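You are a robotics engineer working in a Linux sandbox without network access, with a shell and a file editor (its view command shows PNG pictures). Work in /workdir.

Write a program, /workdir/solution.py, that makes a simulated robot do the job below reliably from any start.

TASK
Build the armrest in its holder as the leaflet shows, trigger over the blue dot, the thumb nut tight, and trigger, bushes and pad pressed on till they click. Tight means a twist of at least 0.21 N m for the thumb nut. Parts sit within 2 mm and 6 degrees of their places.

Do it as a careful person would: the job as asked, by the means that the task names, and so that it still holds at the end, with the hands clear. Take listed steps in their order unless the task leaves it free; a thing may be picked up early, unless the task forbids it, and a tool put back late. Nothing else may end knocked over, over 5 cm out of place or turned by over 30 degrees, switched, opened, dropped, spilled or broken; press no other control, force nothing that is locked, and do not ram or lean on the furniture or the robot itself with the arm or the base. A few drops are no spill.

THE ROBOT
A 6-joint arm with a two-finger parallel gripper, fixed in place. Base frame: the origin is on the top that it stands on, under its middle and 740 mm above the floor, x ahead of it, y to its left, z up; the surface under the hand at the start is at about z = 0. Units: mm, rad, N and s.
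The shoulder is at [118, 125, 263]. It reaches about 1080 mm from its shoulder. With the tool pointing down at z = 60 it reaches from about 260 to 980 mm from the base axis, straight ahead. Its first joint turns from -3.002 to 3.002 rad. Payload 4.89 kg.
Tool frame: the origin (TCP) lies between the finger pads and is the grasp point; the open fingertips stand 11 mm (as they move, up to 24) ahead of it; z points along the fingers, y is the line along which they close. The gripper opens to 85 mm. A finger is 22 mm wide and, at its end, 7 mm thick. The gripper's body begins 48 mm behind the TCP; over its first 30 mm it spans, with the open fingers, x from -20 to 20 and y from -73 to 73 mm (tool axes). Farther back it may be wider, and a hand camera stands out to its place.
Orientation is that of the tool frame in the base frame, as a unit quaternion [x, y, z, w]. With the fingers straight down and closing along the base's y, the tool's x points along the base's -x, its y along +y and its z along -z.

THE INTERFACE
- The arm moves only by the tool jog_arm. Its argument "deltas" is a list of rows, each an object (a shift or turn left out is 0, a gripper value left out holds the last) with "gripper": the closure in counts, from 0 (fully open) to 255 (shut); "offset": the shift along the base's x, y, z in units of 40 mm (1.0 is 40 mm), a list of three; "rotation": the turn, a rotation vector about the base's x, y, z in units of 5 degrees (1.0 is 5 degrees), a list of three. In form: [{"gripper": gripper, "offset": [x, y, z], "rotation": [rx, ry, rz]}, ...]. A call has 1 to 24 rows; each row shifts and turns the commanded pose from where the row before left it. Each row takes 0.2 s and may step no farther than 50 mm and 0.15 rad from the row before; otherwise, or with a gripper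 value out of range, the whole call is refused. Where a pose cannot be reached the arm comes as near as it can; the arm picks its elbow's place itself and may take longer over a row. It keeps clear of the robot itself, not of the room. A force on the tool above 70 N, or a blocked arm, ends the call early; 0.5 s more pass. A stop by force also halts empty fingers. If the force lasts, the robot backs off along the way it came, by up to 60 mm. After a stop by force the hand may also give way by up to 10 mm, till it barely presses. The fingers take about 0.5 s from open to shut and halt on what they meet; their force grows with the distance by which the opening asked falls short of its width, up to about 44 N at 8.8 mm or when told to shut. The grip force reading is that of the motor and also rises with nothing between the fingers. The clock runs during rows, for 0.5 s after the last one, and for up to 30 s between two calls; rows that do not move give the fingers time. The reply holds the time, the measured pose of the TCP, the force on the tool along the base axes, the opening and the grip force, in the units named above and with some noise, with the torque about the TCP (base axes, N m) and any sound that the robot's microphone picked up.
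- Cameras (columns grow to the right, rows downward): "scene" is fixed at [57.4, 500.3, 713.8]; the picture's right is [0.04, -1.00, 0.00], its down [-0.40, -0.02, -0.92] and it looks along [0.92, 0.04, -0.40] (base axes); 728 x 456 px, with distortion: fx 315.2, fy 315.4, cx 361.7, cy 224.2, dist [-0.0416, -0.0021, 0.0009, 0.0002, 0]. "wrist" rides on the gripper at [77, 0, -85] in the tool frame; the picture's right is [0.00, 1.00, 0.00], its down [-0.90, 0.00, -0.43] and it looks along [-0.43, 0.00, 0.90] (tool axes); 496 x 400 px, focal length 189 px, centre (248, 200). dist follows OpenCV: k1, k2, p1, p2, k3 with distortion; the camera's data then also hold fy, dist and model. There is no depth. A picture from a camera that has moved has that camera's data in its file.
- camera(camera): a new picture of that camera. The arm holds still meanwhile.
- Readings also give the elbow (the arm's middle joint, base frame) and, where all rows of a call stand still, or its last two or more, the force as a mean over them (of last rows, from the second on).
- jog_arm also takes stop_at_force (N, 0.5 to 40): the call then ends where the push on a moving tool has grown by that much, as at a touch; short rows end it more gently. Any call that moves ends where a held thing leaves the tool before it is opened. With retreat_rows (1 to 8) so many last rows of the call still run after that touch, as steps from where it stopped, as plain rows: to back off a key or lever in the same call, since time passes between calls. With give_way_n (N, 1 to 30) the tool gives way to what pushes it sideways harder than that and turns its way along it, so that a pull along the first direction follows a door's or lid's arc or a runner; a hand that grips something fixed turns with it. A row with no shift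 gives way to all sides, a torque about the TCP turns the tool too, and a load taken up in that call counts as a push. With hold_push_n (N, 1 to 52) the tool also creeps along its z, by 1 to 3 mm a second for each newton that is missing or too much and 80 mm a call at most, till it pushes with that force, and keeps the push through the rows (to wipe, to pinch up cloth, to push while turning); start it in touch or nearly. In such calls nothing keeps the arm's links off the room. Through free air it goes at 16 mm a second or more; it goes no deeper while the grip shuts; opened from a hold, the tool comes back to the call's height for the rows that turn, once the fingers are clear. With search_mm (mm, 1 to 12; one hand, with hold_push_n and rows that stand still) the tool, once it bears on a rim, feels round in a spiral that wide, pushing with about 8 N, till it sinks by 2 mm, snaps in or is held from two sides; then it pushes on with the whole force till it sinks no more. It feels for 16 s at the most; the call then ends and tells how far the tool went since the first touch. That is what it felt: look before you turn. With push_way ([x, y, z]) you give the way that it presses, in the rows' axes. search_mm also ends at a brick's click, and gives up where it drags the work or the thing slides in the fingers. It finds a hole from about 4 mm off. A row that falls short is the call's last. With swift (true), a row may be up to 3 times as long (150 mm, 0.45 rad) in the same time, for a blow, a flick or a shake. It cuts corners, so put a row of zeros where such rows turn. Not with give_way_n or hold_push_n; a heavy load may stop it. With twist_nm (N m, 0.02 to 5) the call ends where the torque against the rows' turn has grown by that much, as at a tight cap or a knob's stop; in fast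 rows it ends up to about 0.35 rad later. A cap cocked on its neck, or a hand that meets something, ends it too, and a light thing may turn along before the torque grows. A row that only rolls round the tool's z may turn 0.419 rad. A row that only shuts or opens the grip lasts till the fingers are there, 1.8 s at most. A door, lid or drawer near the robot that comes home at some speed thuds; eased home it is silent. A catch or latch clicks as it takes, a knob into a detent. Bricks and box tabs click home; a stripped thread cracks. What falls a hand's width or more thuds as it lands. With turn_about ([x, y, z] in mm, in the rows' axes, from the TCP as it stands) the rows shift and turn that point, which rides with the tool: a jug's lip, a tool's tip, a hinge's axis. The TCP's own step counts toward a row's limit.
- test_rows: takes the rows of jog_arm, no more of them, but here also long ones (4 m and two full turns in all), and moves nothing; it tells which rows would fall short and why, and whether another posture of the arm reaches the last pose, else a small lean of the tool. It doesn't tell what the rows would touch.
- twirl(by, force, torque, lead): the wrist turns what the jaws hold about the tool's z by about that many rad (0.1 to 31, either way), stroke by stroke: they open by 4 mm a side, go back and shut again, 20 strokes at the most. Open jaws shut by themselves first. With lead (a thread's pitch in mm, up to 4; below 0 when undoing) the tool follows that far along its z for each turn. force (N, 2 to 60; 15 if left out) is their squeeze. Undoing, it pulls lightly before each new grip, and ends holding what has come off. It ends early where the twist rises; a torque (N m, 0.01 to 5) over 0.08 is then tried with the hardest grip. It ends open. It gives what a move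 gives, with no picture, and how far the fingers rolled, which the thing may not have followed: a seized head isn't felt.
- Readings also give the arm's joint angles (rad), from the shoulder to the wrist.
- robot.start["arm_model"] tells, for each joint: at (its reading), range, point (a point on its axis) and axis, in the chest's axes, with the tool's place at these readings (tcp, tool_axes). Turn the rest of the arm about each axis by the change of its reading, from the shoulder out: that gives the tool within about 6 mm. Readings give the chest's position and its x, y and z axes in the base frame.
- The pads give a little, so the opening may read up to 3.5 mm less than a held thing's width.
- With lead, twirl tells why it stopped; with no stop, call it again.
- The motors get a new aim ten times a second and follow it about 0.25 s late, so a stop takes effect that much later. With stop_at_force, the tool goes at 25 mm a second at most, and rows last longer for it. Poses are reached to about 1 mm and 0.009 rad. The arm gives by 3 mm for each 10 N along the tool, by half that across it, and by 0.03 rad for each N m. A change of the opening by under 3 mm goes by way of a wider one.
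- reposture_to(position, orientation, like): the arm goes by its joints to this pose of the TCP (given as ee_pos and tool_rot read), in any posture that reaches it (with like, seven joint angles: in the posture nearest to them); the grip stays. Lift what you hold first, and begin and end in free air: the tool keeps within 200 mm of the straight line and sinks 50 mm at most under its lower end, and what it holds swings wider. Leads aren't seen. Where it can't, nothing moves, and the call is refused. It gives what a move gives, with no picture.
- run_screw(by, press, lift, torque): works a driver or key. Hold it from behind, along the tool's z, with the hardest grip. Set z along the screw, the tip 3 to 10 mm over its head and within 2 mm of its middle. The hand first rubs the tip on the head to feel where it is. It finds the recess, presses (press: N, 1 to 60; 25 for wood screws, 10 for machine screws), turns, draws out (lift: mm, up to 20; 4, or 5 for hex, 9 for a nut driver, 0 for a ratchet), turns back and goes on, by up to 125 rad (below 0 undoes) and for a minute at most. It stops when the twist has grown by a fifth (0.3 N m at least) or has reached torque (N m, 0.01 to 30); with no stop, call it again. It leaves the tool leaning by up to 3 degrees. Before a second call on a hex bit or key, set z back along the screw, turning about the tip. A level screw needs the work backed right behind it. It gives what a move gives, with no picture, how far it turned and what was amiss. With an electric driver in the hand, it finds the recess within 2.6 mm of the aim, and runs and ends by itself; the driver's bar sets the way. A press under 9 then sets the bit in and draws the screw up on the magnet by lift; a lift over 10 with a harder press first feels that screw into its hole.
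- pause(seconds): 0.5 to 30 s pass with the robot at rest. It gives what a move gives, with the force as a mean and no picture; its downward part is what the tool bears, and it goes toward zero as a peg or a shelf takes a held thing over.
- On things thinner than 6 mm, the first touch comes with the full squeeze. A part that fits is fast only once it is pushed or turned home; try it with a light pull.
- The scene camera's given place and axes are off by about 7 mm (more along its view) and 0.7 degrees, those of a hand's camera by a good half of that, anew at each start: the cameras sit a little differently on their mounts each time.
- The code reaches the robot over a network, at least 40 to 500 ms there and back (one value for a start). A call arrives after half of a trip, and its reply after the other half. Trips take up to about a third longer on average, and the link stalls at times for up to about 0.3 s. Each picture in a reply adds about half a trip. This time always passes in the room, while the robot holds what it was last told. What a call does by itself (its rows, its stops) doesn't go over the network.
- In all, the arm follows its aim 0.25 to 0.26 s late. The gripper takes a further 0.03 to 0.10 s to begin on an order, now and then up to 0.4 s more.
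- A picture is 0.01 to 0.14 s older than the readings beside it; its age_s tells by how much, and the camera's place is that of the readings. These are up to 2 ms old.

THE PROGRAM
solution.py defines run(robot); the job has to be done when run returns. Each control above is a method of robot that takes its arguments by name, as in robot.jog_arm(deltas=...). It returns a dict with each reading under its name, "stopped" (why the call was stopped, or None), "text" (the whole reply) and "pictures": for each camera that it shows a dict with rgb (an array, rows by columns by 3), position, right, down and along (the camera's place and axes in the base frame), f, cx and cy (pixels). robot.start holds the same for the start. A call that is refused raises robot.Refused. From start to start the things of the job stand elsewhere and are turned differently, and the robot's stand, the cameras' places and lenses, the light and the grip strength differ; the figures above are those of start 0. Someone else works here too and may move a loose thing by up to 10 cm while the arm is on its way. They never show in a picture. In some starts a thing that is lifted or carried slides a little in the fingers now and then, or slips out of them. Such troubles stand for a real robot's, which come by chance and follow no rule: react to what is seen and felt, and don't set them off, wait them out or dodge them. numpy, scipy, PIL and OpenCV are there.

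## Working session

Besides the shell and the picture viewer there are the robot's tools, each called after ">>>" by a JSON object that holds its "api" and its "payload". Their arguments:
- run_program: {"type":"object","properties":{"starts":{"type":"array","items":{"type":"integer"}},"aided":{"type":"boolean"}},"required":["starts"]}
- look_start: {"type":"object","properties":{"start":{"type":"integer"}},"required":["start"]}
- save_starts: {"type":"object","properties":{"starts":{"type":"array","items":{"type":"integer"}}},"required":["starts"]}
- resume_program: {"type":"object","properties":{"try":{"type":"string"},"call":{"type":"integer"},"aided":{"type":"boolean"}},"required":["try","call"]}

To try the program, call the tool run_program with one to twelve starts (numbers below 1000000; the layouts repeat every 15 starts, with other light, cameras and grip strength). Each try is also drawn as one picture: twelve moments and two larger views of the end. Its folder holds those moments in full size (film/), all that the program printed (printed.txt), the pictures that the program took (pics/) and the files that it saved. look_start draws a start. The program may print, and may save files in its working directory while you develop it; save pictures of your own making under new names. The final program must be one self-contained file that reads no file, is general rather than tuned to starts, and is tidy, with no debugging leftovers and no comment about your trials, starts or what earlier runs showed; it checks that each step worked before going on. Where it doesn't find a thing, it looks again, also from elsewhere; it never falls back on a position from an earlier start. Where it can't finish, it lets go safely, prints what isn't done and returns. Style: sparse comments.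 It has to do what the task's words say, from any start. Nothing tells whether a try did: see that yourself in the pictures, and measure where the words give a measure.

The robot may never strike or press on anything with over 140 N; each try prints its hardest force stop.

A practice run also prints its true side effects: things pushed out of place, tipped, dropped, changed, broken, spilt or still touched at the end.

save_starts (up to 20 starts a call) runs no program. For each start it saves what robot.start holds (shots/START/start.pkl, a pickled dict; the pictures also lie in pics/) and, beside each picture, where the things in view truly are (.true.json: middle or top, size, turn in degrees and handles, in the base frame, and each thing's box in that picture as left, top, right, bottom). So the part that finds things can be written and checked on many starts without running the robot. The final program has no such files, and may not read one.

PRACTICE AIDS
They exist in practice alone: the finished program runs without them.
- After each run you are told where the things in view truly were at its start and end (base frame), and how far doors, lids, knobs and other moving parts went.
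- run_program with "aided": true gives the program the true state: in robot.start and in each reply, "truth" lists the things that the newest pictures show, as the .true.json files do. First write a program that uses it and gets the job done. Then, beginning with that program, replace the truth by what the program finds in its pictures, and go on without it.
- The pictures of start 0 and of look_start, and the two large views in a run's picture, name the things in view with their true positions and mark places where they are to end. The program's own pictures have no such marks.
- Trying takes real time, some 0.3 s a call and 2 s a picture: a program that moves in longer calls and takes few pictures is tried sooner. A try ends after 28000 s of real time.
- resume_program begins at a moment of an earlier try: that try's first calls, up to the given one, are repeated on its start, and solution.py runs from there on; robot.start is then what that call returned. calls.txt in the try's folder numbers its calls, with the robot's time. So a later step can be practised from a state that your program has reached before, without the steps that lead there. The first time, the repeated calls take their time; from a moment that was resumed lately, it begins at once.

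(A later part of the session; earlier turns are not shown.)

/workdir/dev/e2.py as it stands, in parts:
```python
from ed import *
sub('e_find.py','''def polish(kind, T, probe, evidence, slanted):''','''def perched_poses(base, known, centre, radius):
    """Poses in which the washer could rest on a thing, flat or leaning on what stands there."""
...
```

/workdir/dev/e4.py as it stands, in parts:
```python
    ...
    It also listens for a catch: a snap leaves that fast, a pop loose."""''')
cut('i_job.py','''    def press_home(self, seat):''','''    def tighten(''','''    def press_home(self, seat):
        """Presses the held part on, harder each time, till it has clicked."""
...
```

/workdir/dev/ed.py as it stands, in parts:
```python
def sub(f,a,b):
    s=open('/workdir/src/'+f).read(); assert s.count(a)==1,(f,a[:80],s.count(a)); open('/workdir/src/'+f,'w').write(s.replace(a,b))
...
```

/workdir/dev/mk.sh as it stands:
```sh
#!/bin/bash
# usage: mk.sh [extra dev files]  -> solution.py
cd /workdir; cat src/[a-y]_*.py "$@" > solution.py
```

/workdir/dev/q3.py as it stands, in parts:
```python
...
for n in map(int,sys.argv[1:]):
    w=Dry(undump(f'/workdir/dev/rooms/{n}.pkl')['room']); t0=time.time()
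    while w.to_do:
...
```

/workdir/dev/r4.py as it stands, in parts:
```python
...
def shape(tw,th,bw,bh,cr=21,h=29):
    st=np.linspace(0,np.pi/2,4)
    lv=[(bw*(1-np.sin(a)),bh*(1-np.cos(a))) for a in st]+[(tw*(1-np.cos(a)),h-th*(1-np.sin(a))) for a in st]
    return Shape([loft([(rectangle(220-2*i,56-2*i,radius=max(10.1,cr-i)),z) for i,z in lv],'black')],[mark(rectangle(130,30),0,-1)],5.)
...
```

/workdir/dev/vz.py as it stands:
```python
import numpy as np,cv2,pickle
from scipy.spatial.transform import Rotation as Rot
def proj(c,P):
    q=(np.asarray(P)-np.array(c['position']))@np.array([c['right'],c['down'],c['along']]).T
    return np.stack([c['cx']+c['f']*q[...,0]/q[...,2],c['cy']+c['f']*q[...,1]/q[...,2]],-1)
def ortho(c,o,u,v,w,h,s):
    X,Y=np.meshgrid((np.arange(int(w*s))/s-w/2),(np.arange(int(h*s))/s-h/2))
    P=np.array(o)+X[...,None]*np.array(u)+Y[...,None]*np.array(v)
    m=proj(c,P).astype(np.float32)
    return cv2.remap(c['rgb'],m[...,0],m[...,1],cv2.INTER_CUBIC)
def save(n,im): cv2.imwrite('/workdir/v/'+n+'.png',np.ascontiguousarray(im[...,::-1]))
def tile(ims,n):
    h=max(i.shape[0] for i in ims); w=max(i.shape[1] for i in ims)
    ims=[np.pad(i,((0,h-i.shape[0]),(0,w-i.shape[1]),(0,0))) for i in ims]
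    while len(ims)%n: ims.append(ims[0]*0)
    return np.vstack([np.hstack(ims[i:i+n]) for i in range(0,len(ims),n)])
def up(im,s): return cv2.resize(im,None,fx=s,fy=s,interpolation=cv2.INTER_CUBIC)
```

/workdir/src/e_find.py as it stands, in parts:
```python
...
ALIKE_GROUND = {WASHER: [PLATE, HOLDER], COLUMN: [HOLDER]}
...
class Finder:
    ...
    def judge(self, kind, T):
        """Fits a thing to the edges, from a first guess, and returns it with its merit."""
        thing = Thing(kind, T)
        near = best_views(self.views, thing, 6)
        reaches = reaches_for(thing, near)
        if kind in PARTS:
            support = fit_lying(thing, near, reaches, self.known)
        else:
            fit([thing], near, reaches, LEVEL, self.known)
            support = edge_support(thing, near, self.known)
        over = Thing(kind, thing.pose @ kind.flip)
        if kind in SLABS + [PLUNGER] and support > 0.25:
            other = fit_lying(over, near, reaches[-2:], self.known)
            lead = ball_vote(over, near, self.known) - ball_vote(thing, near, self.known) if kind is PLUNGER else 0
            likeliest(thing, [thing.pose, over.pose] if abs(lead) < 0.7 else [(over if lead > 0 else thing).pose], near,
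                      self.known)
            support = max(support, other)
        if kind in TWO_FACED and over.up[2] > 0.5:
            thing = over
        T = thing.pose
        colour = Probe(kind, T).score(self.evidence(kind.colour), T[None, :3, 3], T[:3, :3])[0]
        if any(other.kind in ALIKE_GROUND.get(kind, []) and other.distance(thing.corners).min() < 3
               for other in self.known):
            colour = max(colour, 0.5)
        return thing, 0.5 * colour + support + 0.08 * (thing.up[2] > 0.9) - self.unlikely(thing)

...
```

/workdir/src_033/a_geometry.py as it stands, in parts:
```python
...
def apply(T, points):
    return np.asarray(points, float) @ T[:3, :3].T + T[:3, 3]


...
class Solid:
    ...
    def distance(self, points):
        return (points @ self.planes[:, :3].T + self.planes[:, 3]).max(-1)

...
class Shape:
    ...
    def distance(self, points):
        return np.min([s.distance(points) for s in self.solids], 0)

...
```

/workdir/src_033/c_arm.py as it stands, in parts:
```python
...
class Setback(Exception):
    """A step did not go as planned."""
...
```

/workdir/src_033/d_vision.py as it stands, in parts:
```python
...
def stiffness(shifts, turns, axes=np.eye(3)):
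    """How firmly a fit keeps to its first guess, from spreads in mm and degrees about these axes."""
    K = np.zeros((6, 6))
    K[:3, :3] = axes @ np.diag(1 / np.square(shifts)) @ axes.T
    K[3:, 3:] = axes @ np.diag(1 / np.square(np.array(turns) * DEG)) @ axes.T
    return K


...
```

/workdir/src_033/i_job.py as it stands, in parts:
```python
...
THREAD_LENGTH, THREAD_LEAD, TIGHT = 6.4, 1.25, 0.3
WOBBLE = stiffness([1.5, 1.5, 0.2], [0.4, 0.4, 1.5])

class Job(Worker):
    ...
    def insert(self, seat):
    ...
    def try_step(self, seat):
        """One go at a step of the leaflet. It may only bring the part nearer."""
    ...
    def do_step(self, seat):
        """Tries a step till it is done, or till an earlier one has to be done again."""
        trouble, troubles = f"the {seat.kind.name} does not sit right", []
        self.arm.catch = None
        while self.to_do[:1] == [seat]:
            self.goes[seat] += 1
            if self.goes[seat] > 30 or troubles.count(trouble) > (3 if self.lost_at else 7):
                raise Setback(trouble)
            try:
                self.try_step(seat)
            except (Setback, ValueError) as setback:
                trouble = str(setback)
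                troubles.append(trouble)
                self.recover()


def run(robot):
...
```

```bash
cd /workdir/dev; cat > /tmp/e1.py <<'EOF'
import sys; sys.path.insert(0,'/workdir/dev')
from ed import *
sub('e_find.py','''        if any(other.kind in ALIKE_GROUND.get(kind, []) and other.distance(thing.corners).min() < 3
               for other in self.known):
''','''        if any(other.kind in ALIKE_GROUND.get(kind, []) and other.distance(apply(T, kind.shape.points)).min() < 3
               for other in self.known):
''')
sub('i_job.py','''WOBBLE = stiffness(''','''TIME_LIMIT = 4500.0
WOBBLE = stiffness(''')
sub('i_job.py','''                raise Setback(trouble)
            try:
                self.try_step(seat)
            except (Setback, ValueError) as setback:
                trouble = str(setback)
''','''                raise Setback(trouble)
            if self.arm.reply["clock"] > TIME_LIMIT:
                raise Setback("the job takes too long")
            try:
                self.try_step(seat)
            except (Setback, ValueError) as setback:
                trouble = str(setback)
                print(f"Setback: {trouble}.")
''')
EOF
python3 /tmp/e1.py; ./mkd.sh; (timeout 280 python3 u8.py | awk '{print $1,$2,$3,$(NF-6),$(NF-5),$(NF-4),$(NF-3),$(NF-2),$(NF-1),$NF}' | cut -c1-150) > /tmp/u8.out 2>&1 & (timeout 280 python3 q3.py 20) > /tmp/q3.out 2>&1; wait; cat /tmp/u8.out; tail -20 /tmp/q3.out; grep -h "^#" ../runs/033_start*/log.txt | grep -c "tNone"; for d in ../runs/033_start*; do echo $d $(tail -1 $d/calls.txt | cut -c1-60); done
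```

```text
awk: cmd. line:1: (FILENAME=- FNR=28) fatal: attempt to access field -1
116 views 3 1.8s (np.float64(16.2), [-0.91, -0.03, -0.42], np.float64(0.01)) 0.8
121 views 2 0.9s (np.float64(56.2), [-0.88, -0.0, -0.48], np.float64(-0.41)) 0.47
128 views 3 1.9s (np.float64(15.8), [0.91, 0.02, 0.42], np.float64(-0.01)) 0.87
132 views 2 1.1s (np.float64(16.0), [-0.91, -0.03, -0.42], np.float64(0.0)) 0.81
136 views 2 1.0s (np.float64(296.6), [1.0, 0.03, 0.01], np.float64(0.87)) 0.38
149 views 6 3.4s (np.float64(324.2), [1.0, 0.03, -0.0], np.float64(0.0)) 0.27
169 views 2 1.0s (np.float64(149.0), [0.43, 0.76, 0.49], np.float64(-0.83)) -0.08
173 views 2 1.0s (np.float64(121.2), [0.86, -0.48, 0.18], np.float64(-0.97)) 0.05
202 views 14 5.2s (np.float64(345.9), [1.0, 0.02, -0.0], np.float64(0.07)) 0.13
210 views 2 1.0s (np.float64(15.3), [0.91, 0.04, 0.4], np.float64(0.02)) 0.75
215 views 2 0.8s (np.float64(272.1), [1.0, -0.01, -0.01], np.float64(-0.96)) 0.38
222 views 3 1.3s (np.float64(334.2), [-1.0, -0.07, -0.03], np.float64(0.81)) 0.02
226 views 2 0.8s (np.float64(301.4), [-0.99, 0.09, 0.1], np.float64(0.79)) 0.43
230 views 2 0.7s (np.float64(90.1), [-1.0, 0.0, 0.0], np.float64(0.7)) 0.51
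243 views 6 2.5s (np.float64(301.7), [1.0, 0.03, 0.01], np.float64(0.24)) 0.12
247 views 2 0.9s (np.float64(1.5), [0.89, 0.21, 0.4], np.float64(0.28)) 0.82
252 views 2 1.0s (np.float64(29.2), [-0.9, -0.21, -0.39], np.float64(-0.17)) 0.59
282 views 14 4.9s (np.float64(644.2), [1.0, 0.02, -0.0], np.float64(-0.0)) 0.17
286 views 2 0.7s (np.float64(409.8), [0.93, -0.14, -0.33], np.float64(-0.39)) 0.25
291 views 2 0.8s (np.float64(198.0), [0.28, -0.91, -0.32], np.float64(0.12)) 0.26
298 views 3 1.4s (np.float64(1.1), [0.89, 0.2, 0.4], np.float64(0.22)) 0.83
302 views 2 0.9s (np.float64(2.4), [0.89, 0.21, 0.4], np.float64(0.3)) 0.75
306 views 2 1.0s (np.float64(296.7), [1.0, 0.03, 0.0], np.float64(0.84)) 0.34
310 views 2 0.9s (np.float64(1.4), [0.89, 0.22, 0.4], np.float64(0.23)) 0.76
316 views 2 0.6s (np.float64(901.2), [0.0, 0.0, 1.0], np.float64(0.0)) 0.09
320 views 2 0.7s (np.float64(3.1), [0.88, 0.2, 0.43], np.float64(0.27)) 0.71
325 views 2 0.8s (np.float64(624.3), [0.89, 0.45, -0.06], np.float64(-1.0)) 0.29
Traceback (most recent call last):
  File "/workdir/dev/u8.py", line 23, in <module>
    print(call,'views',n,'see',see,'dist',round(np.mean([norm(v.eye-c) for v in V])),'near edges',[k for k,e in enumerate(E) if norm(e.mean(0)-c)<50][:6],len(poses),'%.1f %.1fs'%(t1,time.time()-t0),t and (round(norm(t.middle-c),1),t.up.round(2).tolist(),round(t.pose[2,1],2)),round(m,2),flush=True)
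    ~~~~~^^^^^^^^^^^^^^^^^^^^^^^^^^^^^^^^^^^^^^^^^^^^^^^^^^^^^^^^^^^^^^^^^^^^^^^^^^^^^^^^^^^^^^^^^^^^^^^^^^^^^^^^^^^^^^^^^^^^^^^^^^^^^^^^^^^^^^^^^^^^^^^^^^^^^^^^^^^^^^^^^^^^^^^^^^^^^^^^^^^^^^^^^^^^^^^^^^^^^^^^^^^^^^^^^^^^^^^^^^^^^^^^^^^^^^^^^^^^^^^^^^^^^^^^^^^^^^^^^^^^^^^^^^^^^^^^^^^^^^^^^^^^^^^^^
BrokenPipeError: [Errno 32] Broken pipe
Exception ignored on flushing sys.stdout:
BrokenPipeError: [Errno 32] Broken pipe
Traceback (most recent call last):
  File "/workdir/dev/q3.py", line 44, in <module>
    try: S._do(w,w.to_do[0])
         ~~~~~^^^^^^^^^^^^^^
  File "/workdir/solution.py", line 2645, in do_step
    if self.arm.reply["clock"] > TIME_LIMIT:
       ^^^^^^^^^^^^^^
AttributeError: 'FA' object has no attribute 'reply'
0
../runs/033_start105 833 1599.2 s jog_arm
../runs/033_start50 528 1023.1 s jog_arm
../runs/033_start52 524 1434.6 s jog_arm
../runs/033_start53 497 977.4 s jog_arm
../runs/033_start84 475 1000.4 s jog_arm
../runs/033_start85 538 1036.2 s jog_arm
../runs/033_start87 476 924.2 s jog_arm
../runs/033_start88 622 1181.3 s jog_arm
../runs/033_start92 567 1277.7 s jog_arm
../runs/033_start93 626 1187.1 s jog_arm
../runs/033_start94 538 1171.4 s jog_arm
../runs/033_start96 483 991.3 s jog_arm
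```

```bash
cd /workdir/dev; grep -n "class FA" -A6 q3.py | head -12; sed -i 's/^class FA\(.*\):$/class FA\1:\n    reply={"clock":0.0}/' q3.py; timeout 400 python3 q3.py 20 2>&1 | tail -8 | cut -c1-600; cd /workdir; dev/mk.sh; python3 -c "import solution; print('ok')"; awk 'length>120' solution.py | wc -l; wc -l solution.py; grep -n "open(\|print(\|imwrite\|truth" solution.py; python3 -m pyflakes solution.py 2>&1 | head; rm -rf src_034; cp -r src src_034
```

```text
6:class FA:
7-    def __init__(s): s.tool=pose([550,0,300],DOWN); s.width=85.; s.catch=None; s.counts=0; s.stopped=None
8-    place=property(lambda s:s.tool[:3,3])
9-    def relax(s): pass
10-    def open_to(s,w): s.width=w
11-    def move(s,T,**k): s.tool=T
12-    def shift(s,d,**k): s.tool=shifted(s.tool,d)
5 18s aside(thumb nut c0 [ -10. -705.    0.]) aside(arm pad c1 [ 109. -614.    0.]) column:0 sleeve:1 trigger:0 ball pl:1 ball pl:1 glide r:1 swivel :1 washer:1 thumb n:0 pad bus:0 pad bus:0 arm pad:0
ok
0
2665 solution.py
2651:                print(f"Setback: {trouble}.")
2660:        print("The armrest is built.")
2662:        print(f"Stopped: {trouble}. Not built in:", ", ".join(seat.kind.name for seat in job.to_do))
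python3.13: No module named pyflakes
```

>>> {"api": "run_program", "payload": {"starts": [106,107,108,109,110,111,112,113,114,115]}}

```text
start 106: the program ran to its end; ended at 945 s after 468 calls; force stops 0; side effects: none; picture: runs/034_start106/film.png
truly, at the start (base frame, mm): armrest column middle [865.0, -39.0, 60.0], turned 6.0 degrees; armrest sleeve middle [1067.0, 175.0, 56.0], turned 171.0 degrees; ball plunger middle [462.0, 156.0, 8.0], turned -121.0 degrees; glide ring middle [480.0, 95.0, 26.0], turned -180.0 degrees; swivel plate middle [394.0, 15.0, 16.0], turned 154.0 degrees; steel washer middle [660.0, 20.0, 25.0], turned -180.0 degrees; height trigger middle [720.0, 35.0, 8.0], turned 80.0 degrees; thumb nut middle [573.0, 150.0, 6.0], turned -124.0 degrees; pad bush middle [497.0, -91.0, 20.0], turned -38.0 degrees; pad bush middle [720.0, -72.0, 8.0], turned 115.0 degrees; soft arm pad middle [1080.0, -23.0, 27.0], turned -61.0 degrees; grease tin middle [370.0, -280.0, 36.0], turned 180.0 degrees
truly, at the end (base frame, mm): armrest column middle [810.0, 110.0, 68.0], turned 0.0 degrees; armrest sleeve middle [834.0, 109.0, 113.0], turned 179.0 degrees; soft arm pad middle [810.0, 109.0, 170.0], turned -2.0 degrees; sleeve board middle [1007.0, 21.0, 19.0], turned -179.0 degrees; small parts board middle [570.0, 15.0, 15.0], turned -180.0 degrees; leaflet middle [824.0, -258.0, 133.0], turned -179.0 degrees
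The armrest is built.

start 107: the program ran to its end; ended at 1131 s after 558 calls; force stops 0; side effects: none; picture: runs/034_start107/film.png
truly, at the start (base frame, mm): armrest column middle [810.0, 75.0, 11.0], turned 86.0 degrees; armrest sleeve middle [908.0, 149.0, 69.0], turned -158.0 degrees; ball plunger middle [718.0, 108.0, 8.0], turned 42.0 degrees; ball plunger middle [684.0, 202.0, 8.0], turned -35.0 degrees; glide ring middle [448.0, 93.0, 26.0], turned -171.0 degrees; swivel plate middle [790.0, -83.0, 9.0], turned -173.0 degrees; steel washer middle [637.0, 48.0, 25.0], turned -171.0 degrees; height trigger middle [545.0, -54.0, 34.0], turned -23.0 degrees; thumb nut middle [754.0, 153.0, 14.0], turned 81.0 degrees; pad bush middle [488.0, 211.0, 8.0], turned -2.0 degrees; pad bush middle [730.0, 45.0, 8.0], turned -127.0 degrees; soft arm pad middle [1077.0, 294.0, 23.0], turned -41.0 degrees
truly, at the end (base frame, mm): armrest column middle [810.0, 160.0, 68.0], turned 0.0 degrees; armrest sleeve middle [834.0, 160.0, 113.0], turned -180.0 degrees; soft arm pad middle [810.0, 161.0, 170.0], turned -1.0 degrees; sleeve board middle [1030.0, 151.0, 19.0], turned 177.0 degrees; small parts board middle [549.0, 28.0, 15.0], turned -171.0 degrees
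The armrest is built.

start 108: the program ran to its end; ended at 1145 s after 606 calls; force stops 0; side effects: none; picture: runs/034_start108/film.png
truly, at the start (base frame, mm): armrest column middle [770.0, 138.0, 72.0], turned 152.0 degrees; armrest sleeve middle [930.0, 196.0, 68.0], turned 66.0 degrees; ball plunger middle [547.0, 100.0, 16.0], turned 140.0 degrees; ball plunger middle [491.0, 96.0, 16.0], turned 115.0 degrees; glide ring middle [329.0, -139.0, 26.0], turned -140.0 degrees; swivel plate middle [586.0, 56.0, 9.0], turned -141.0 degrees; steel washer middle [515.0, -81.0, 25.0], turned -140.0 degrees; height trigger middle [573.0, 260.0, 22.0], turned -82.0 degrees; thumb nut middle [563.0, -145.0, 18.0], turned 145.0 degrees; pad bush middle [394.0, -269.0, 20.0], turned 29.0 degrees; pad bush middle [213.0, -125.0, 8.0], turned 49.0 degrees; soft arm pad middle [709.0, 329.0, 23.0], turned 170.0 degrees; sleeve board middle [834.0, 234.0, 19.0], turned -124.0 degrees
truly, at the end (base frame, mm): armrest column middle [530.0, 120.0, 68.0], turned -135.0 degrees; armrest sleeve middle [547.0, 137.0, 113.0], turned -135.0 degrees; soft arm pad middle [530.0, 120.0, 170.0], turned -136.0 degrees; sleeve board middle [834.0, 234.0, 19.0], turned -124.0 degrees; small parts board middle [449.0, -143.0, 15.0], turned -140.0 degrees
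Setback: the sleeve slipped out of the fingers.
Setback: the trigger slipped out of the fingers.
The armrest is built.

start 109: the program ran to its end; ended at 920 s after 494 calls; force stops 0; side effects: none; picture: runs/034_start109/film.png
truly, at the start (base frame, mm): armrest column middle [820.0, -634.0, 60.0], turned -104.0 degrees; armrest sleeve middle [681.0, -459.0, 56.0], turned -2.0 degrees; ball plunger middle [361.0, -244.0, 8.0], turned 72.0 degrees; ball plunger middle [598.0, -179.0, 20.0], turned -82.0 degrees; glide ring middle [528.0, -72.0, 26.0], turned 139.0 degrees; swivel plate middle [648.0, -78.0, 15.0], turned -61.0 degrees; steel washer middle [615.0, -247.0, 25.0], turned 139.0 degrees; height trigger middle [464.0, -184.0, 34.0], turned -172.0 degrees; thumb nut middle [856.0, -390.0, 6.0], turned 85.0 degrees; pad bush middle [556.0, -511.0, 8.0], turned 120.0 degrees; pad bush middle [547.0, -171.0, 20.0], turned 129.0 degrees; soft arm pad middle [1012.0, -412.0, 23.0], turned 69.0 degrees; grease tin middle [170.0, -354.0, 36.0], turned 135.0 degrees; leaflet middle [430.0, -588.0, 133.0], turned 133.0 degrees
truly, at the end (base frame, mm): armrest column middle [757.0, -389.0, 68.0], turned -44.0 degrees; armrest sleeve middle [774.0, -405.0, 113.0], turned 136.0 degrees; swivel plate middle [756.0, -389.0, 157.0], turned -44.0 degrees; soft arm pad middle [756.0, -389.0, 170.0], turned 136.0 degrees; sleeve board middle [962.0, -571.0, 19.0], turned 143.0 degrees; small parts board middle [543.0, -192.0, 15.0], turned 139.0 degrees; leaflet middle [430.0, -588.0, 133.0], turned 133.0 degrees
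The armrest is built.

start 110: the program ran to its end; ended at 1019 s after 487 calls; force stops 0; side effects: none; picture: runs/034_start110/film.png
truly, at the start (base frame, mm): armrest column middle [480.0, -241.0, 60.0], turned 35.0 degrees; armrest sleeve middle [441.0, -20.0, 68.0], turned 59.0 degrees; ball plunger middle [395.0, -742.0, 20.0], turned 135.0 degrees; ball plunger middle [422.0, -311.0, 8.0], turned 88.0 degrees; glide ring middle [292.0, -727.0, 26.0], turned -85.0 degrees; swivel plate middle [445.0, -492.0, 20.0], turned 95.0 degrees; steel washer middle [351.0, -541.0, 25.0], turned -85.0 degrees; height trigger middle [541.0, -622.0, 22.0], turned 144.0 degrees; thumb nut middle [331.0, -343.0, 14.0], turned 43.0 degrees; pad bush middle [473.0, -723.0, 20.0], turned 173.0 degrees; pad bush middle [202.0, -500.0, 8.0], turned 123.0 degrees; soft arm pad middle [270.0, -184.0, 27.0], turned 103.0 degrees
truly, at the end (base frame, mm): armrest sleeve middle [290.0, -317.0, 113.0], turned -90.0 degrees; soft arm pad middle [290.0, -341.0, 170.0], turned 89.0 degrees; small parts board middle [364.0, -630.0, 15.0], turned -85.0 degrees; sleeve board middle [363.0, -100.0, 19.0], turned -90.0 degrees
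The armrest is built.

start 111: the program ran to its end; ended at 921 s after 467 calls; force stops 0; side effects: none; picture: runs/034_start111/film.png
truly, at the start (base frame, mm): armrest column middle [967.0, 56.0, 11.0], turned 17.0 degrees; armrest sleeve middle [1065.0, 170.0, 68.0], turned 148.0 degrees; ball plunger middle [714.0, -19.0, 8.0], turned 103.0 degrees; ball plunger middle [772.0, 290.0, 8.0], turned 159.0 degrees; glide ring middle [473.0, 157.0, 26.0], turned 174.0 degrees; swivel plate middle [677.0, 225.0, 16.0], turned -88.0 degrees; steel washer middle [645.0, 65.0, 25.0], turned 174.0 degrees; height trigger middle [459.0, 250.0, 22.0], turned 10.0 degrees; thumb nut middle [828.0, 2.0, 6.0], turned 13.0 degrees; pad bush middle [807.0, 133.0, 8.0], turned -29.0 degrees; pad bush middle [527.0, 54.0, 20.0], turned -119.0 degrees; soft arm pad middle [1012.0, 414.0, 23.0], turned 66.0 degrees; grease tin middle [370.0, -180.0, 36.0], turned 180.0 degrees; small parts board middle [555.0, 69.0, 15.0], turned 174.0 degrees; leaflet middle [823.0, -181.0, 133.0], turned 179.0 degrees
truly, at the end (base frame, mm): armrest column middle [810.0, 210.0, 68.0], turned -180.0 degrees; armrest sleeve middle [834.0, 211.0, 113.0], turned -179.0 degrees; swivel plate middle [810.0, 210.0, 157.0], turned -179.0 degrees; soft arm pad middle [810.0, 210.0, 170.0], turned 1.0 degrees; sleeve board middle [1039.0, 265.0, 19.0], turned -168.0 degrees; small parts board middle [555.0, 69.0, 15.0], turned 174.0 degrees; leaflet middle [823.0, -181.0, 133.0], turned 179.0 degrees
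The armrest is built.

start 112: the program ran to its end; ended at 1082 s after 555 calls; force stops 0; side effects: none; picture: runs/034_start112/film.png
truly, at the start (base frame, mm): armrest column middle [819.0, -277.0, 72.0], turned -148.0 degrees; armrest sleeve middle [703.0, -420.0, 56.0], turned 156.0 degrees; ball plunger middle [217.0, -379.0, 20.0], turned -62.0 degrees; ball plunger middle [530.0, -364.0, 8.0], turned 13.0 degrees; glide ring middle [170.0, -260.0, 26.0], turned -180.0 degrees; swivel plate middle [428.0, -398.0, 9.0], turned 108.0 degrees; steel washer middle [350.0, -335.0, 25.0], turned -180.0 degrees; height trigger middle [398.0, -197.0, 22.0], turned 15.0 degrees; thumb nut middle [594.0, -312.0, 6.0], turned 109.0 degrees; pad bush middle [418.0, -256.0, 8.0], turned 164.0 degrees; pad bush middle [314.0, -227.0, 20.0], turned 57.0 degrees; soft arm pad middle [818.0, -118.0, 23.0], turned 46.0 degrees
truly, at the end (base frame, mm): armrest column middle [510.0, -240.0, 68.0], turned 180.0 degrees; armrest sleeve middle [534.0, -240.0, 113.0], turned 180.0 degrees; soft arm pad middle [510.0, -240.0, 170.0], turned -1.0 degrees; sleeve board middle [809.0, -265.0, 19.0], turned -177.0 degrees; small parts board middle [260.0, -340.0, 15.0], turned -180.0 degrees
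Setback: the trigger slipped out of the fingers.
The armrest is built.

start 113: the program ran to its end; ended at 1445 s after 651 calls; force stops 0; side effects: none; picture: runs/034_start113/film.png
truly, at the start (base frame, mm): armrest column middle [842.0, 360.0, 72.0], turned 50.0 degrees; armrest sleeve middle [880.0, 251.0, 68.0], turned -145.0 degrees; ball plunger middle [364.0, -259.0, 8.0], turned 115.0 degrees; ball plunger middle [587.0, -155.0, 8.0], turned 115.0 degrees; glide ring middle [323.0, -153.0, 26.0], turned -130.0 degrees; swivel plate middle [650.0, 19.0, 9.0], turned -61.0 degrees; steel washer middle [495.0, -62.0, 25.0], turned -130.0 degrees; height trigger middle [277.0, -33.0, 22.0], turned 30.0 degrees; thumb nut middle [406.0, 92.0, 6.0], turned -102.0 degrees; pad bush middle [363.0, -121.0, 23.0], turned -119.0 degrees; pad bush middle [411.0, -283.0, 16.0], turned -7.0 degrees; soft arm pad middle [672.0, 366.0, 21.0], turned 52.0 degrees; small parts board middle [442.0, -135.0, 15.0], turned -130.0 degrees; leaflet middle [799.0, -150.0, 133.0], turned -133.0 degrees
truly, at the end (base frame, mm): armrest column middle [530.0, 120.0, 68.0], turned 45.0 degrees; armrest sleeve middle [546.0, 137.0, 113.0], turned -135.0 degrees; swivel plate middle [530.0, 119.0, 157.0], turned 44.0 degrees; height trigger middle [586.0, 177.0, 132.0], turned 45.0 degrees; soft arm pad middle [530.0, 119.0, 170.0], turned 44.0 degrees; sleeve board middle [773.0, 264.0, 19.0], turned -122.0 degrees; small parts board middle [442.0, -135.0, 15.0], turned -130.0 degrees; leaflet middle [799.0, -150.0, 133.0], turned -133.0 degrees
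Setback: the sleeve slipped out of the fingers.
Setback: the swivel plate slipped out of the fingers.
Setback: the pad bush does not catch.
Setback: the pad bush slipped out of the fingers.
Setback: the pad bush slipped out of the fingers.
The armrest is built.

start 114: the program ran to its end; ended at 1108 s after 466 calls; force stops 0; side effects: none; picture: runs/034_start114/film.png
truly, at the start (base frame, mm): armrest column middle [856.0, -43.0, 60.0], turned -119.0 degrees; armrest sleeve middle [1052.0, -147.0, 68.0], turned 137.0 degrees; ball plunger middle [643.0, 117.0, 20.0], turned -17.0 degrees; glide ring middle [473.0, 124.0, 26.0], turned 167.0 degrees; swivel plate middle [437.0, -58.0, 21.0], turned 137.0 degrees; steel washer middle [632.0, 11.0, 25.0], turned 167.0 degrees; height trigger middle [769.0, -22.0, 22.0], turned 165.0 degrees; thumb nut middle [556.0, -24.0, 18.0], turned 69.0 degrees; pad bush middle [862.0, 18.0, 16.0], turned -151.0 degrees; pad bush middle [630.0, -193.0, 8.0], turned -133.0 degrees; soft arm pad middle [1035.0, 149.0, 15.0], turned -166.0 degrees; small parts board middle [543.0, 26.0, 15.0], turned 167.0 degrees
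truly, at the end (base frame, mm): armrest column middle [810.0, 60.0, 68.0], turned -179.0 degrees; armrest sleeve middle [834.0, 60.0, 113.0], turned -179.0 degrees; swivel plate middle [810.0, 60.0, 157.0], turned -180.0 degrees; soft arm pad middle [810.0, 60.0, 170.0], turned -179.0 degrees; small parts board middle [543.0, 26.0, 15.0], turned 167.0 degrees; sleeve board middle [1044.0, -84.0, 19.0], turned -172.0 degrees; leaflet middle [810.0, -329.0, 133.0], turned 180.0 degrees
The armrest is built.

start 115: the program ran to its end; ended at 747 s after 338 calls; force stops 0; side effects: none; picture: runs/034_start115/film.png
truly, at the start (base frame, mm): armrest column middle [1088.0, 96.0, 72.0], turned 7.0 degrees; armrest sleeve middle [856.0, 142.0, 56.0], turned 4.0 degrees; ball plunger middle [725.0, -125.0, 8.0], turned -13.0 degrees; glide ring middle [468.0, 7.0, 26.0], turned -177.0 degrees; swivel plate middle [877.0, -75.0, 9.0], turned -96.0 degrees; steel washer middle [652.0, -58.0, 25.0], turned -177.0 degrees; height trigger middle [430.0, -78.0, 22.0], turned 170.0 degrees; thumb nut middle [754.0, 7.0, 11.0], turned -96.0 degrees; pad bush middle [394.0, -23.0, 8.0], turned 165.0 degrees; pad bush middle [621.0, 115.0, 8.0], turned -154.0 degrees; soft arm pad middle [1031.0, 225.0, 24.0], turned 101.0 degrees
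truly, at the end (base frame, mm): armrest column middle [810.0, 60.0, 68.0], turned 0.0 degrees; armrest sleeve middle [833.0, 60.0, 113.0], turned 180.0 degrees; ball plunger middle [452.0, 364.0, 8.0], turned 110.0 degrees; ball plunger middle [689.0, 37.0, 6.0], turned -144.0 degrees; glide ring middle [468.0, 7.0, 26.0], turned -177.0 degrees; swivel plate middle [877.0, -75.0, 9.0], turned -96.0 degrees; steel washer middle [652.0, -58.0, 25.0], turned -177.0 degrees; height trigger middle [890.0, 60.0, 132.0], turned 180.0 degrees; thumb nut middle [754.0, 7.0, 11.0], turned -96.0 degrees; pad bush middle [394.0, -23.0, 8.0], turned 165.0 degrees; pad bush middle [621.0, 115.0, 8.0], turned -154.0 degrees; soft arm pad middle [1005.0, 213.0, 24.0], turned 153.0 degrees; small parts board middle [563.0, -68.0, 15.0], turned -177.0 degrees
Setback: the ball plunger slipped out of the fingers.
Setback: the hand cannot get at the ball plunger.
Setback: the hand cannot get at the ball plunger.
Setback: the hand cannot get at the ball plunger.
Setback: the hand cannot get at the ball plunger.
Setback: the hand cannot get at the ball plunger.
Setback: the hand cannot get at the ball plunger.
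Setback: the hand cannot get at the ball plunger.
Setback: the hand cannot get at the ball plunger.
Stopped: the hand cannot get at the ball plunger. Not built in: ball plunger, ball plunger, glide ring, swivel plate, washer, thumb nut, pad bush, pad bush, arm pad
```

View /workdir/runs/034_start115/film.png

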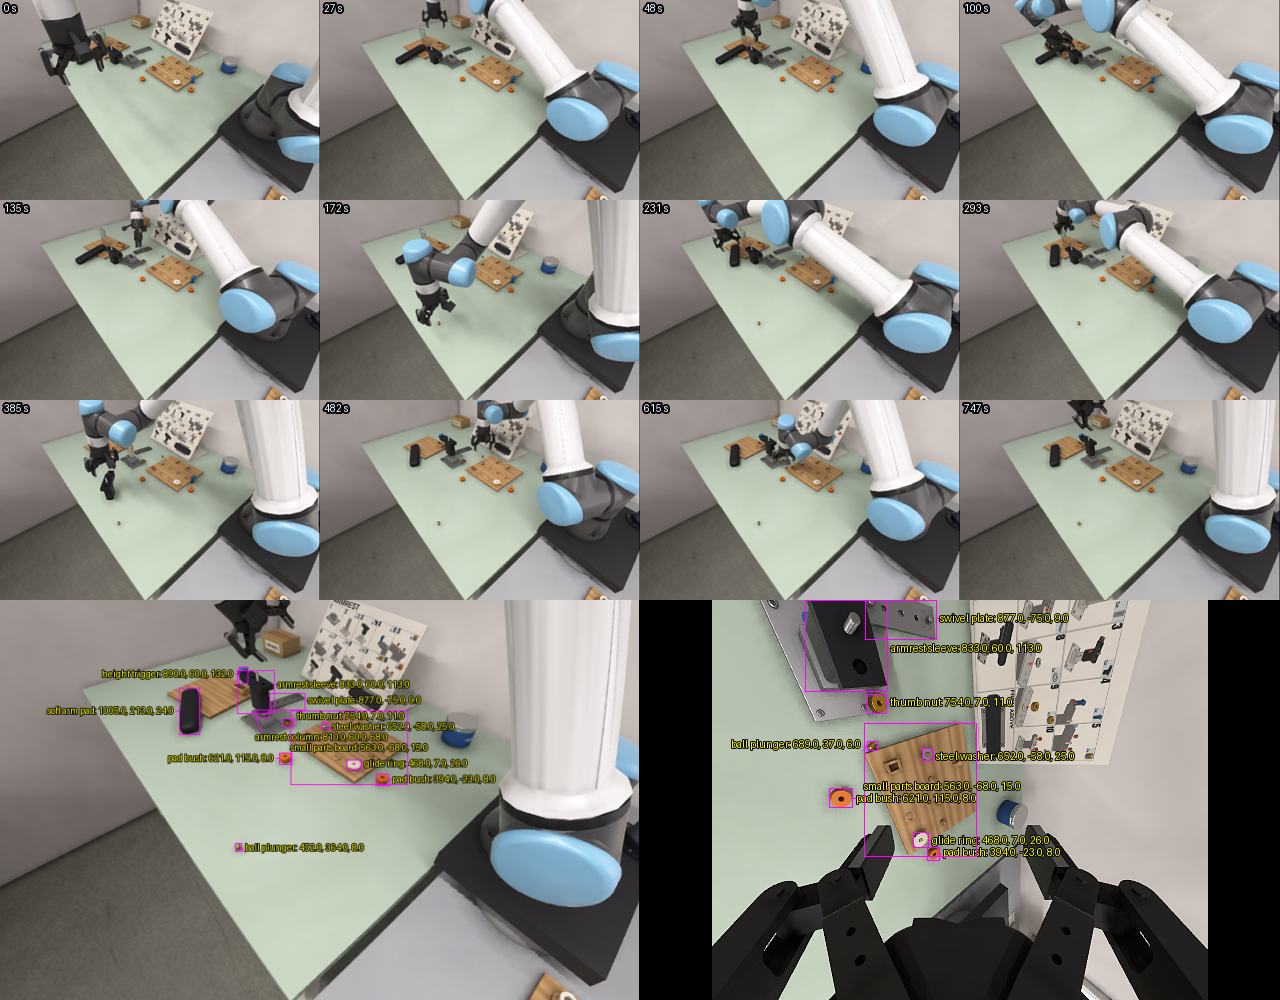

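```bash
cd /workdir; cp solution.py dev/final_034.py; ls runs/034_start115; ls runs/034_start115/film; ls runs/034_start115/pics | grep png | tr '\n' ' '; echo; sed -n 150,340p runs/034_start115/calls.txt | tr '\n' ';' | cut -c1-5000
```

```text
calls.txt
film
film.png
pics
printed.txt
solution.py
00_0s.png
01_27s.png
02_48s.png
03_100s.png
04_135s.png
05_172s.png
06_231s.png
07_293s.png
08_385s.png
09_482s.png
10_615s.png
11_747s.png
000_scene.png 000_wrist.png 003_wrist.png 006_wrist.png 008_wrist.png 011_wrist.png 015_wrist.png 018_wrist.png 020_wrist.png 023_wrist.png 025_wrist.png 028_wrist.png 030_wrist.png 033_wrist.png 035_wrist.png 037_wrist.png 041_wrist.png 043_wrist.png 046_wrist.png 048_wrist.png 051_wrist.png 054_wrist.png 056_wrist.png 059_wrist.png 061_wrist.png 064_wrist.png 066_wrist.png 069_wrist.png 071_wrist.png 074_wrist.png 076_wrist.png 078_wrist.png 082_wrist.png 094_wrist.png 102_wrist.png 105_wrist.png 107_wrist.png 111_wrist.png 121_wrist.png 123_wrist.png 126_wrist.png 129_wrist.png 132_wrist.png 134_wrist.png 136_wrist.png 138_wrist.png 141_wrist.png 143_wrist.png 147_wrist.png 149_wrist.png 152_wrist.png 164_wrist.png 166_wrist.png 180_wrist.png 182_wrist.png 184_wrist.png 187_wrist.png 191_wrist.png 202_wrist.png 209_wrist.png 213_wrist.png 216_wrist.png 226_wrist.png 228_wrist.png 238_wrist.png 241_wrist.png 243_wrist.png 246_wrist.png 249_wrist.png 259_wrist.png 261_wrist.png 273_wrist.png 275_wrist.png 277_wrist.png 279_wrist.png 283_wrist.png 295_wrist.png 297_wrist.png 299_wrist.png 302_wrist.png 304_wrist.png 306_wrist.png 308_wrist.png 318_wrist.png 320_wrist.png 324_wrist.png 326_wrist.png 328_wrist.png 330_wrist.png 332_wrist.png 334_wrist.png 336_wrist.png 339_wrist.png 342_wrist.png 344_wrist.png 346_wrist.png 348_wrist.png 351_wrist.png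 353_wrist.png 356_wrist.png 358_wrist.png 360_wrist.png 363_wrist.png 365_wrist.png 367_wrist.png 370_wrist.png 372_wrist.png 374_wrist.png 377_wrist.png 379_wrist.png 381_wrist.png 
150 334.5 s camera;151 337.6 s jog_arm;152 337.8 s camera;153 342.4 s jog_arm;154 342.5 s camera;155 345.0 s jog_arm;156 345.1 s camera;157 351.6 s jog_arm;158 353.1 s jog_arm;159 354.2 s jog_arm;160 354.4 s camera;161 355.5 s jog_arm;162 357.4 s jog_arm;163 358.4 s jog_arm;164 359.2 s jog_arm;165 360.0 s jog_arm;166 361.5 s jog_arm;167 362.5 s jog_arm;168 364.1 s jog_arm;169 368.9 s jog_arm;170 369.0 s camera;171 370.2 s jog_arm;172 372.0 s jog_arm;173 373.0 s jog_arm;174 374.3 s jog_arm;175 376.5 s jog_arm;176 377.6 s jog_arm;177 377.7 s camera;178 383.2 s jog_arm;179 384.6 s jog_arm;180 384.8 s camera;181 387.1 s jog_arm;182 388.2 s jog_arm;183 388.3 s camera;184 389.4 s jog_arm;185 391.2 s jog_arm;186 392.2 s jog_arm;187 393.1 s jog_arm;188 393.9 s jog_arm;189 395.4 s jog_arm;190 396.4 s jog_arm;191 398.2 s jog_arm;192 401.5 s jog_arm;193 401.6 s camera;194 403.0 s jog_arm;195 403.1 s camera;196 404.3 s jog_arm;197 405.1 s jog_arm;198 405.9 s jog_arm;199 410.5 s jog_arm;200 411.6 s jog_arm;201 412.9 s jog_arm;202 413.9 s jog_arm;203 415.0 s jog_arm;204 415.1 s camera;205 420.7 s jog_arm;206 422.1 s jog_arm;207 422.2 s camera;208 426.2 s jog_arm;209 426.4 s camera;210 431.1 s jog_arm;211 431.2 s camera;212 433.0 s jog_arm;213 434.1 s jog_arm;214 434.2 s camera;215 435.3 s jog_arm;216 437.1 s jog_arm;217 438.1 s jog_arm;218 439.0 s jog_arm;219 439.8 s jog_arm;220 441.3 s jog_arm;221 442.3 s jog_arm;222 443.9 s jog_arm;223 448.9 s jog_arm;224 449.1 s camera;225 451.2 s jog_arm;226 451.3 s camera;227 452.5 s jog_arm;228 453.3 s jog_arm;229 454.1 s jog_arm;230 455.6 s jog_arm;231 459.2 s jog_arm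;232 460.5 s jog_arm;233 461.5 s jog_arm;234 462.7 s jog_arm;235 464.4 s jog_arm;236 466.1 s jog_arm;237 466.2 s camera;238 469.1 s jog_arm;239 469.3 s camera;240 472.4 s jog_arm;241 472.5 s camera;242 477.2 s jog_arm;243 477.3 s camera;244 481.8 s jog_arm;245 483.0 s jog_arm;246 483.1 s camera;247 484.2 s jog_arm;248 486.0 s jog_arm;249 487.0 s jog_arm;250 487.8 s jog_arm;251 488.7 s jog_arm;252 489.7 s jog_arm;253 490.7 s jog_arm;254 492.3 s jog_arm;255 496.1 s jog_arm;256 497.5 s jog_arm;257 498.9 s jog_arm;258 499.0 s camera;259 503.8 s jog_arm;260 503.9 s camera;261 506.8 s jog_arm;262 506.9 s camera;263 517.8 s jog_arm;264 517.9 s camera;265 522.8 s jog_arm;266 522.9 s camera;267 532.7 s jog_arm;268 532.9 s camera;269 537.6 s jog_arm;270 537.8 s camera;271 544.8 s jog_arm;272 551.2 s jog_arm;273 553.4 s jog_arm;274 555.5 s jog_arm;275 559.5 s jog_arm;276 561.9 s jog_arm;277 563.3 s jog_arm;278 567.2 s jog_arm;279 567.3 s camera;280 570.9 s jog_arm;281 571.0 s camera;282 577.9 s jog_arm;283 581.7 s jog_arm;284 581.8 s camera;285 585.4 s jog_arm;286 585.5 s camera;287 588.7 s jog_arm;288 588.8 s camera;289 592.7 s jog_arm;290 592.8 s camera;291 600.6 s jog_arm;292 600.7 s camera;293 604.5 s jog_arm;294 604.6 s camera;295 611.4 s jog_arm;296 611.5 s camera;297 615.3 s jog_arm;298 615.4 s camera;299 624.2 s jog_arm;300 626.5 s jog_arm;301 626.6 s camera;302 630.0 s jog_arm;303 630.1 s camera;304 641.3 s jog_arm;305 641.4 s camera;306 645.1 s jog_arm;307 645.3 s camera;308 652.2 s jog_arm;309 652.3 s camera;310 656.8 s jog_arm;311 656.9 s camera;312 669.0 s jog_arm;313 669.9 s jog_arm;314 670.0 s camera;315 673.8 s jog_arm;316 673.9 s camera;317 685.2 s jog_arm;318 685.3 s camera;319 689.1 s jog_arm;320 689.2 s camera;321 695.2 s jog_arm;322 695.3 s camera;323 699.1 s jog_arm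;324 699.2 s camera;325 708.7 s jog_arm;326 711.0 s jog_arm;327 711.1 s camera;328 714.2 s jog_arm;329 714.4 s camera;330 723.9 s jog_arm;331 724.0 s camera;332 727.8 s jog_arm;333 727.9 s camera;334 735.8 s jog_arm;335 735.9 s camera;336 740.0 s jog_arm;337 740.1 s camera;338 746.8 s jog_arm;
```

```bash
cd /workdir; cat dev/rp.py; cat runs/034_start115/pics/379_wrist.json; python3 - <<'EOF'
import cv2,numpy as np
d='runs/034_start115/pics/'
ims=[cv2.resize(cv2.imread(d+f'{n}_wrist.png')[40:240,130:370],None,fx=2.2,fy=2.2,interpolation=cv2.INTER_CUBIC) for n in (304,306,308,318,320,324,379,381,377)]
cv2.imwrite('v/a.png',np.vstack([np.hstack(ims[i:i+3]) for i in (0,3,6)]))
EOF
```

```text
# helpers to replay logged looks
import sys,glob,json,re,os; sys.path.insert(0,'/workdir'); sys.path.insert(0,'/workdir/dev')
import solution as S
from solution import *
from vz import save,tile,up,ortho
S.log=lambda *a:None
def loadview(f,lens,width=85.4):
    j=json.load(open(f[:-4]+'.json')); j['rgb']=cv2.imread(f)[...,::-1].copy(); return View(j,lens,width)
class Run:
    def __init__(s,prefix):
        s.d=sorted(glob.glob('/workdir/runs/'+prefix+'*'))[-1]+'/'; s.lines=open(s.d+'log.txt').read().split('\n')
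        fs=sorted(glob.glob(s.d+'pics/*_wrist.png'),key=lambda f:int(f.split('/')[-1].split('_')[0]))
        s.cams=[]; w=85.4
        for i,l in enumerate(s.lines):
            m=re.search(r' w([\d.]+) gf',l)
            if m: w=float(m.group(1))
            m=re.match(r'#(\d+) camera',l)
            if m: s.cams.append((i,int(m.group(1)),w))
        s.files=fs[len(fs)-len(s.cams):]
        s.cks=sorted(int(re.search(r'ck_(\d+)',f).group(1)) for f in glob.glob(s.d+'ck_*.pkl'))
    def state(s,call=0):
        c=[k for k in s.cks if k<=call] or s.cks[:1]
        return undump(s.d+f'ck_{c[-1]}.pkl')
    def views_before(s,line,n,lens):
        idx=[k for k,c in enumerate(s.cams) if c[0]<line][-n:]
        return [loadview(s.files[k],lens,s.cams[k][2]) for k in idx]
    def events(s,pat):
        call=0
        for i,l in enumerate(s.lines):
            m=re.match(r'#(\d+)',l)
            if m: call=int(m.group(1))
            if re.search(pat,l): yield i,call,l
def parse_pose(l):
    m=re.search(r'(\[[^\]]*\]) up(\[[^\]]*\])([+-]) yaw([-\d.]+)',l)
    p=eval(m.group(1)); u=np.radians(eval(m.group(2))); z=np.r_[u,(1 if m.group(3)=='+' else -1)*np.sqrt(max(0,1-u@u))]
    a=np.radians(float(m.group(4))); h=np.array([np.cos(a),np.sin(a),0])
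    x=unit(h-Z*(h@z)/z[2]) if abs(z[2])>1e-3 else h
    return pose(p,np.column_stack([x,np.cross(z,x),z]))
{"position": [756.7, -0.1, 152.8], "right": [-0.497, -0.8677, -0.0036], "down": [-0.7047, 0.4012, 0.5851], "along": [-0.5063, 0.2934, -0.8109], "f": 189.3, "cx": 248.0, "cy": 200.0, "age_s": 0.079}
```

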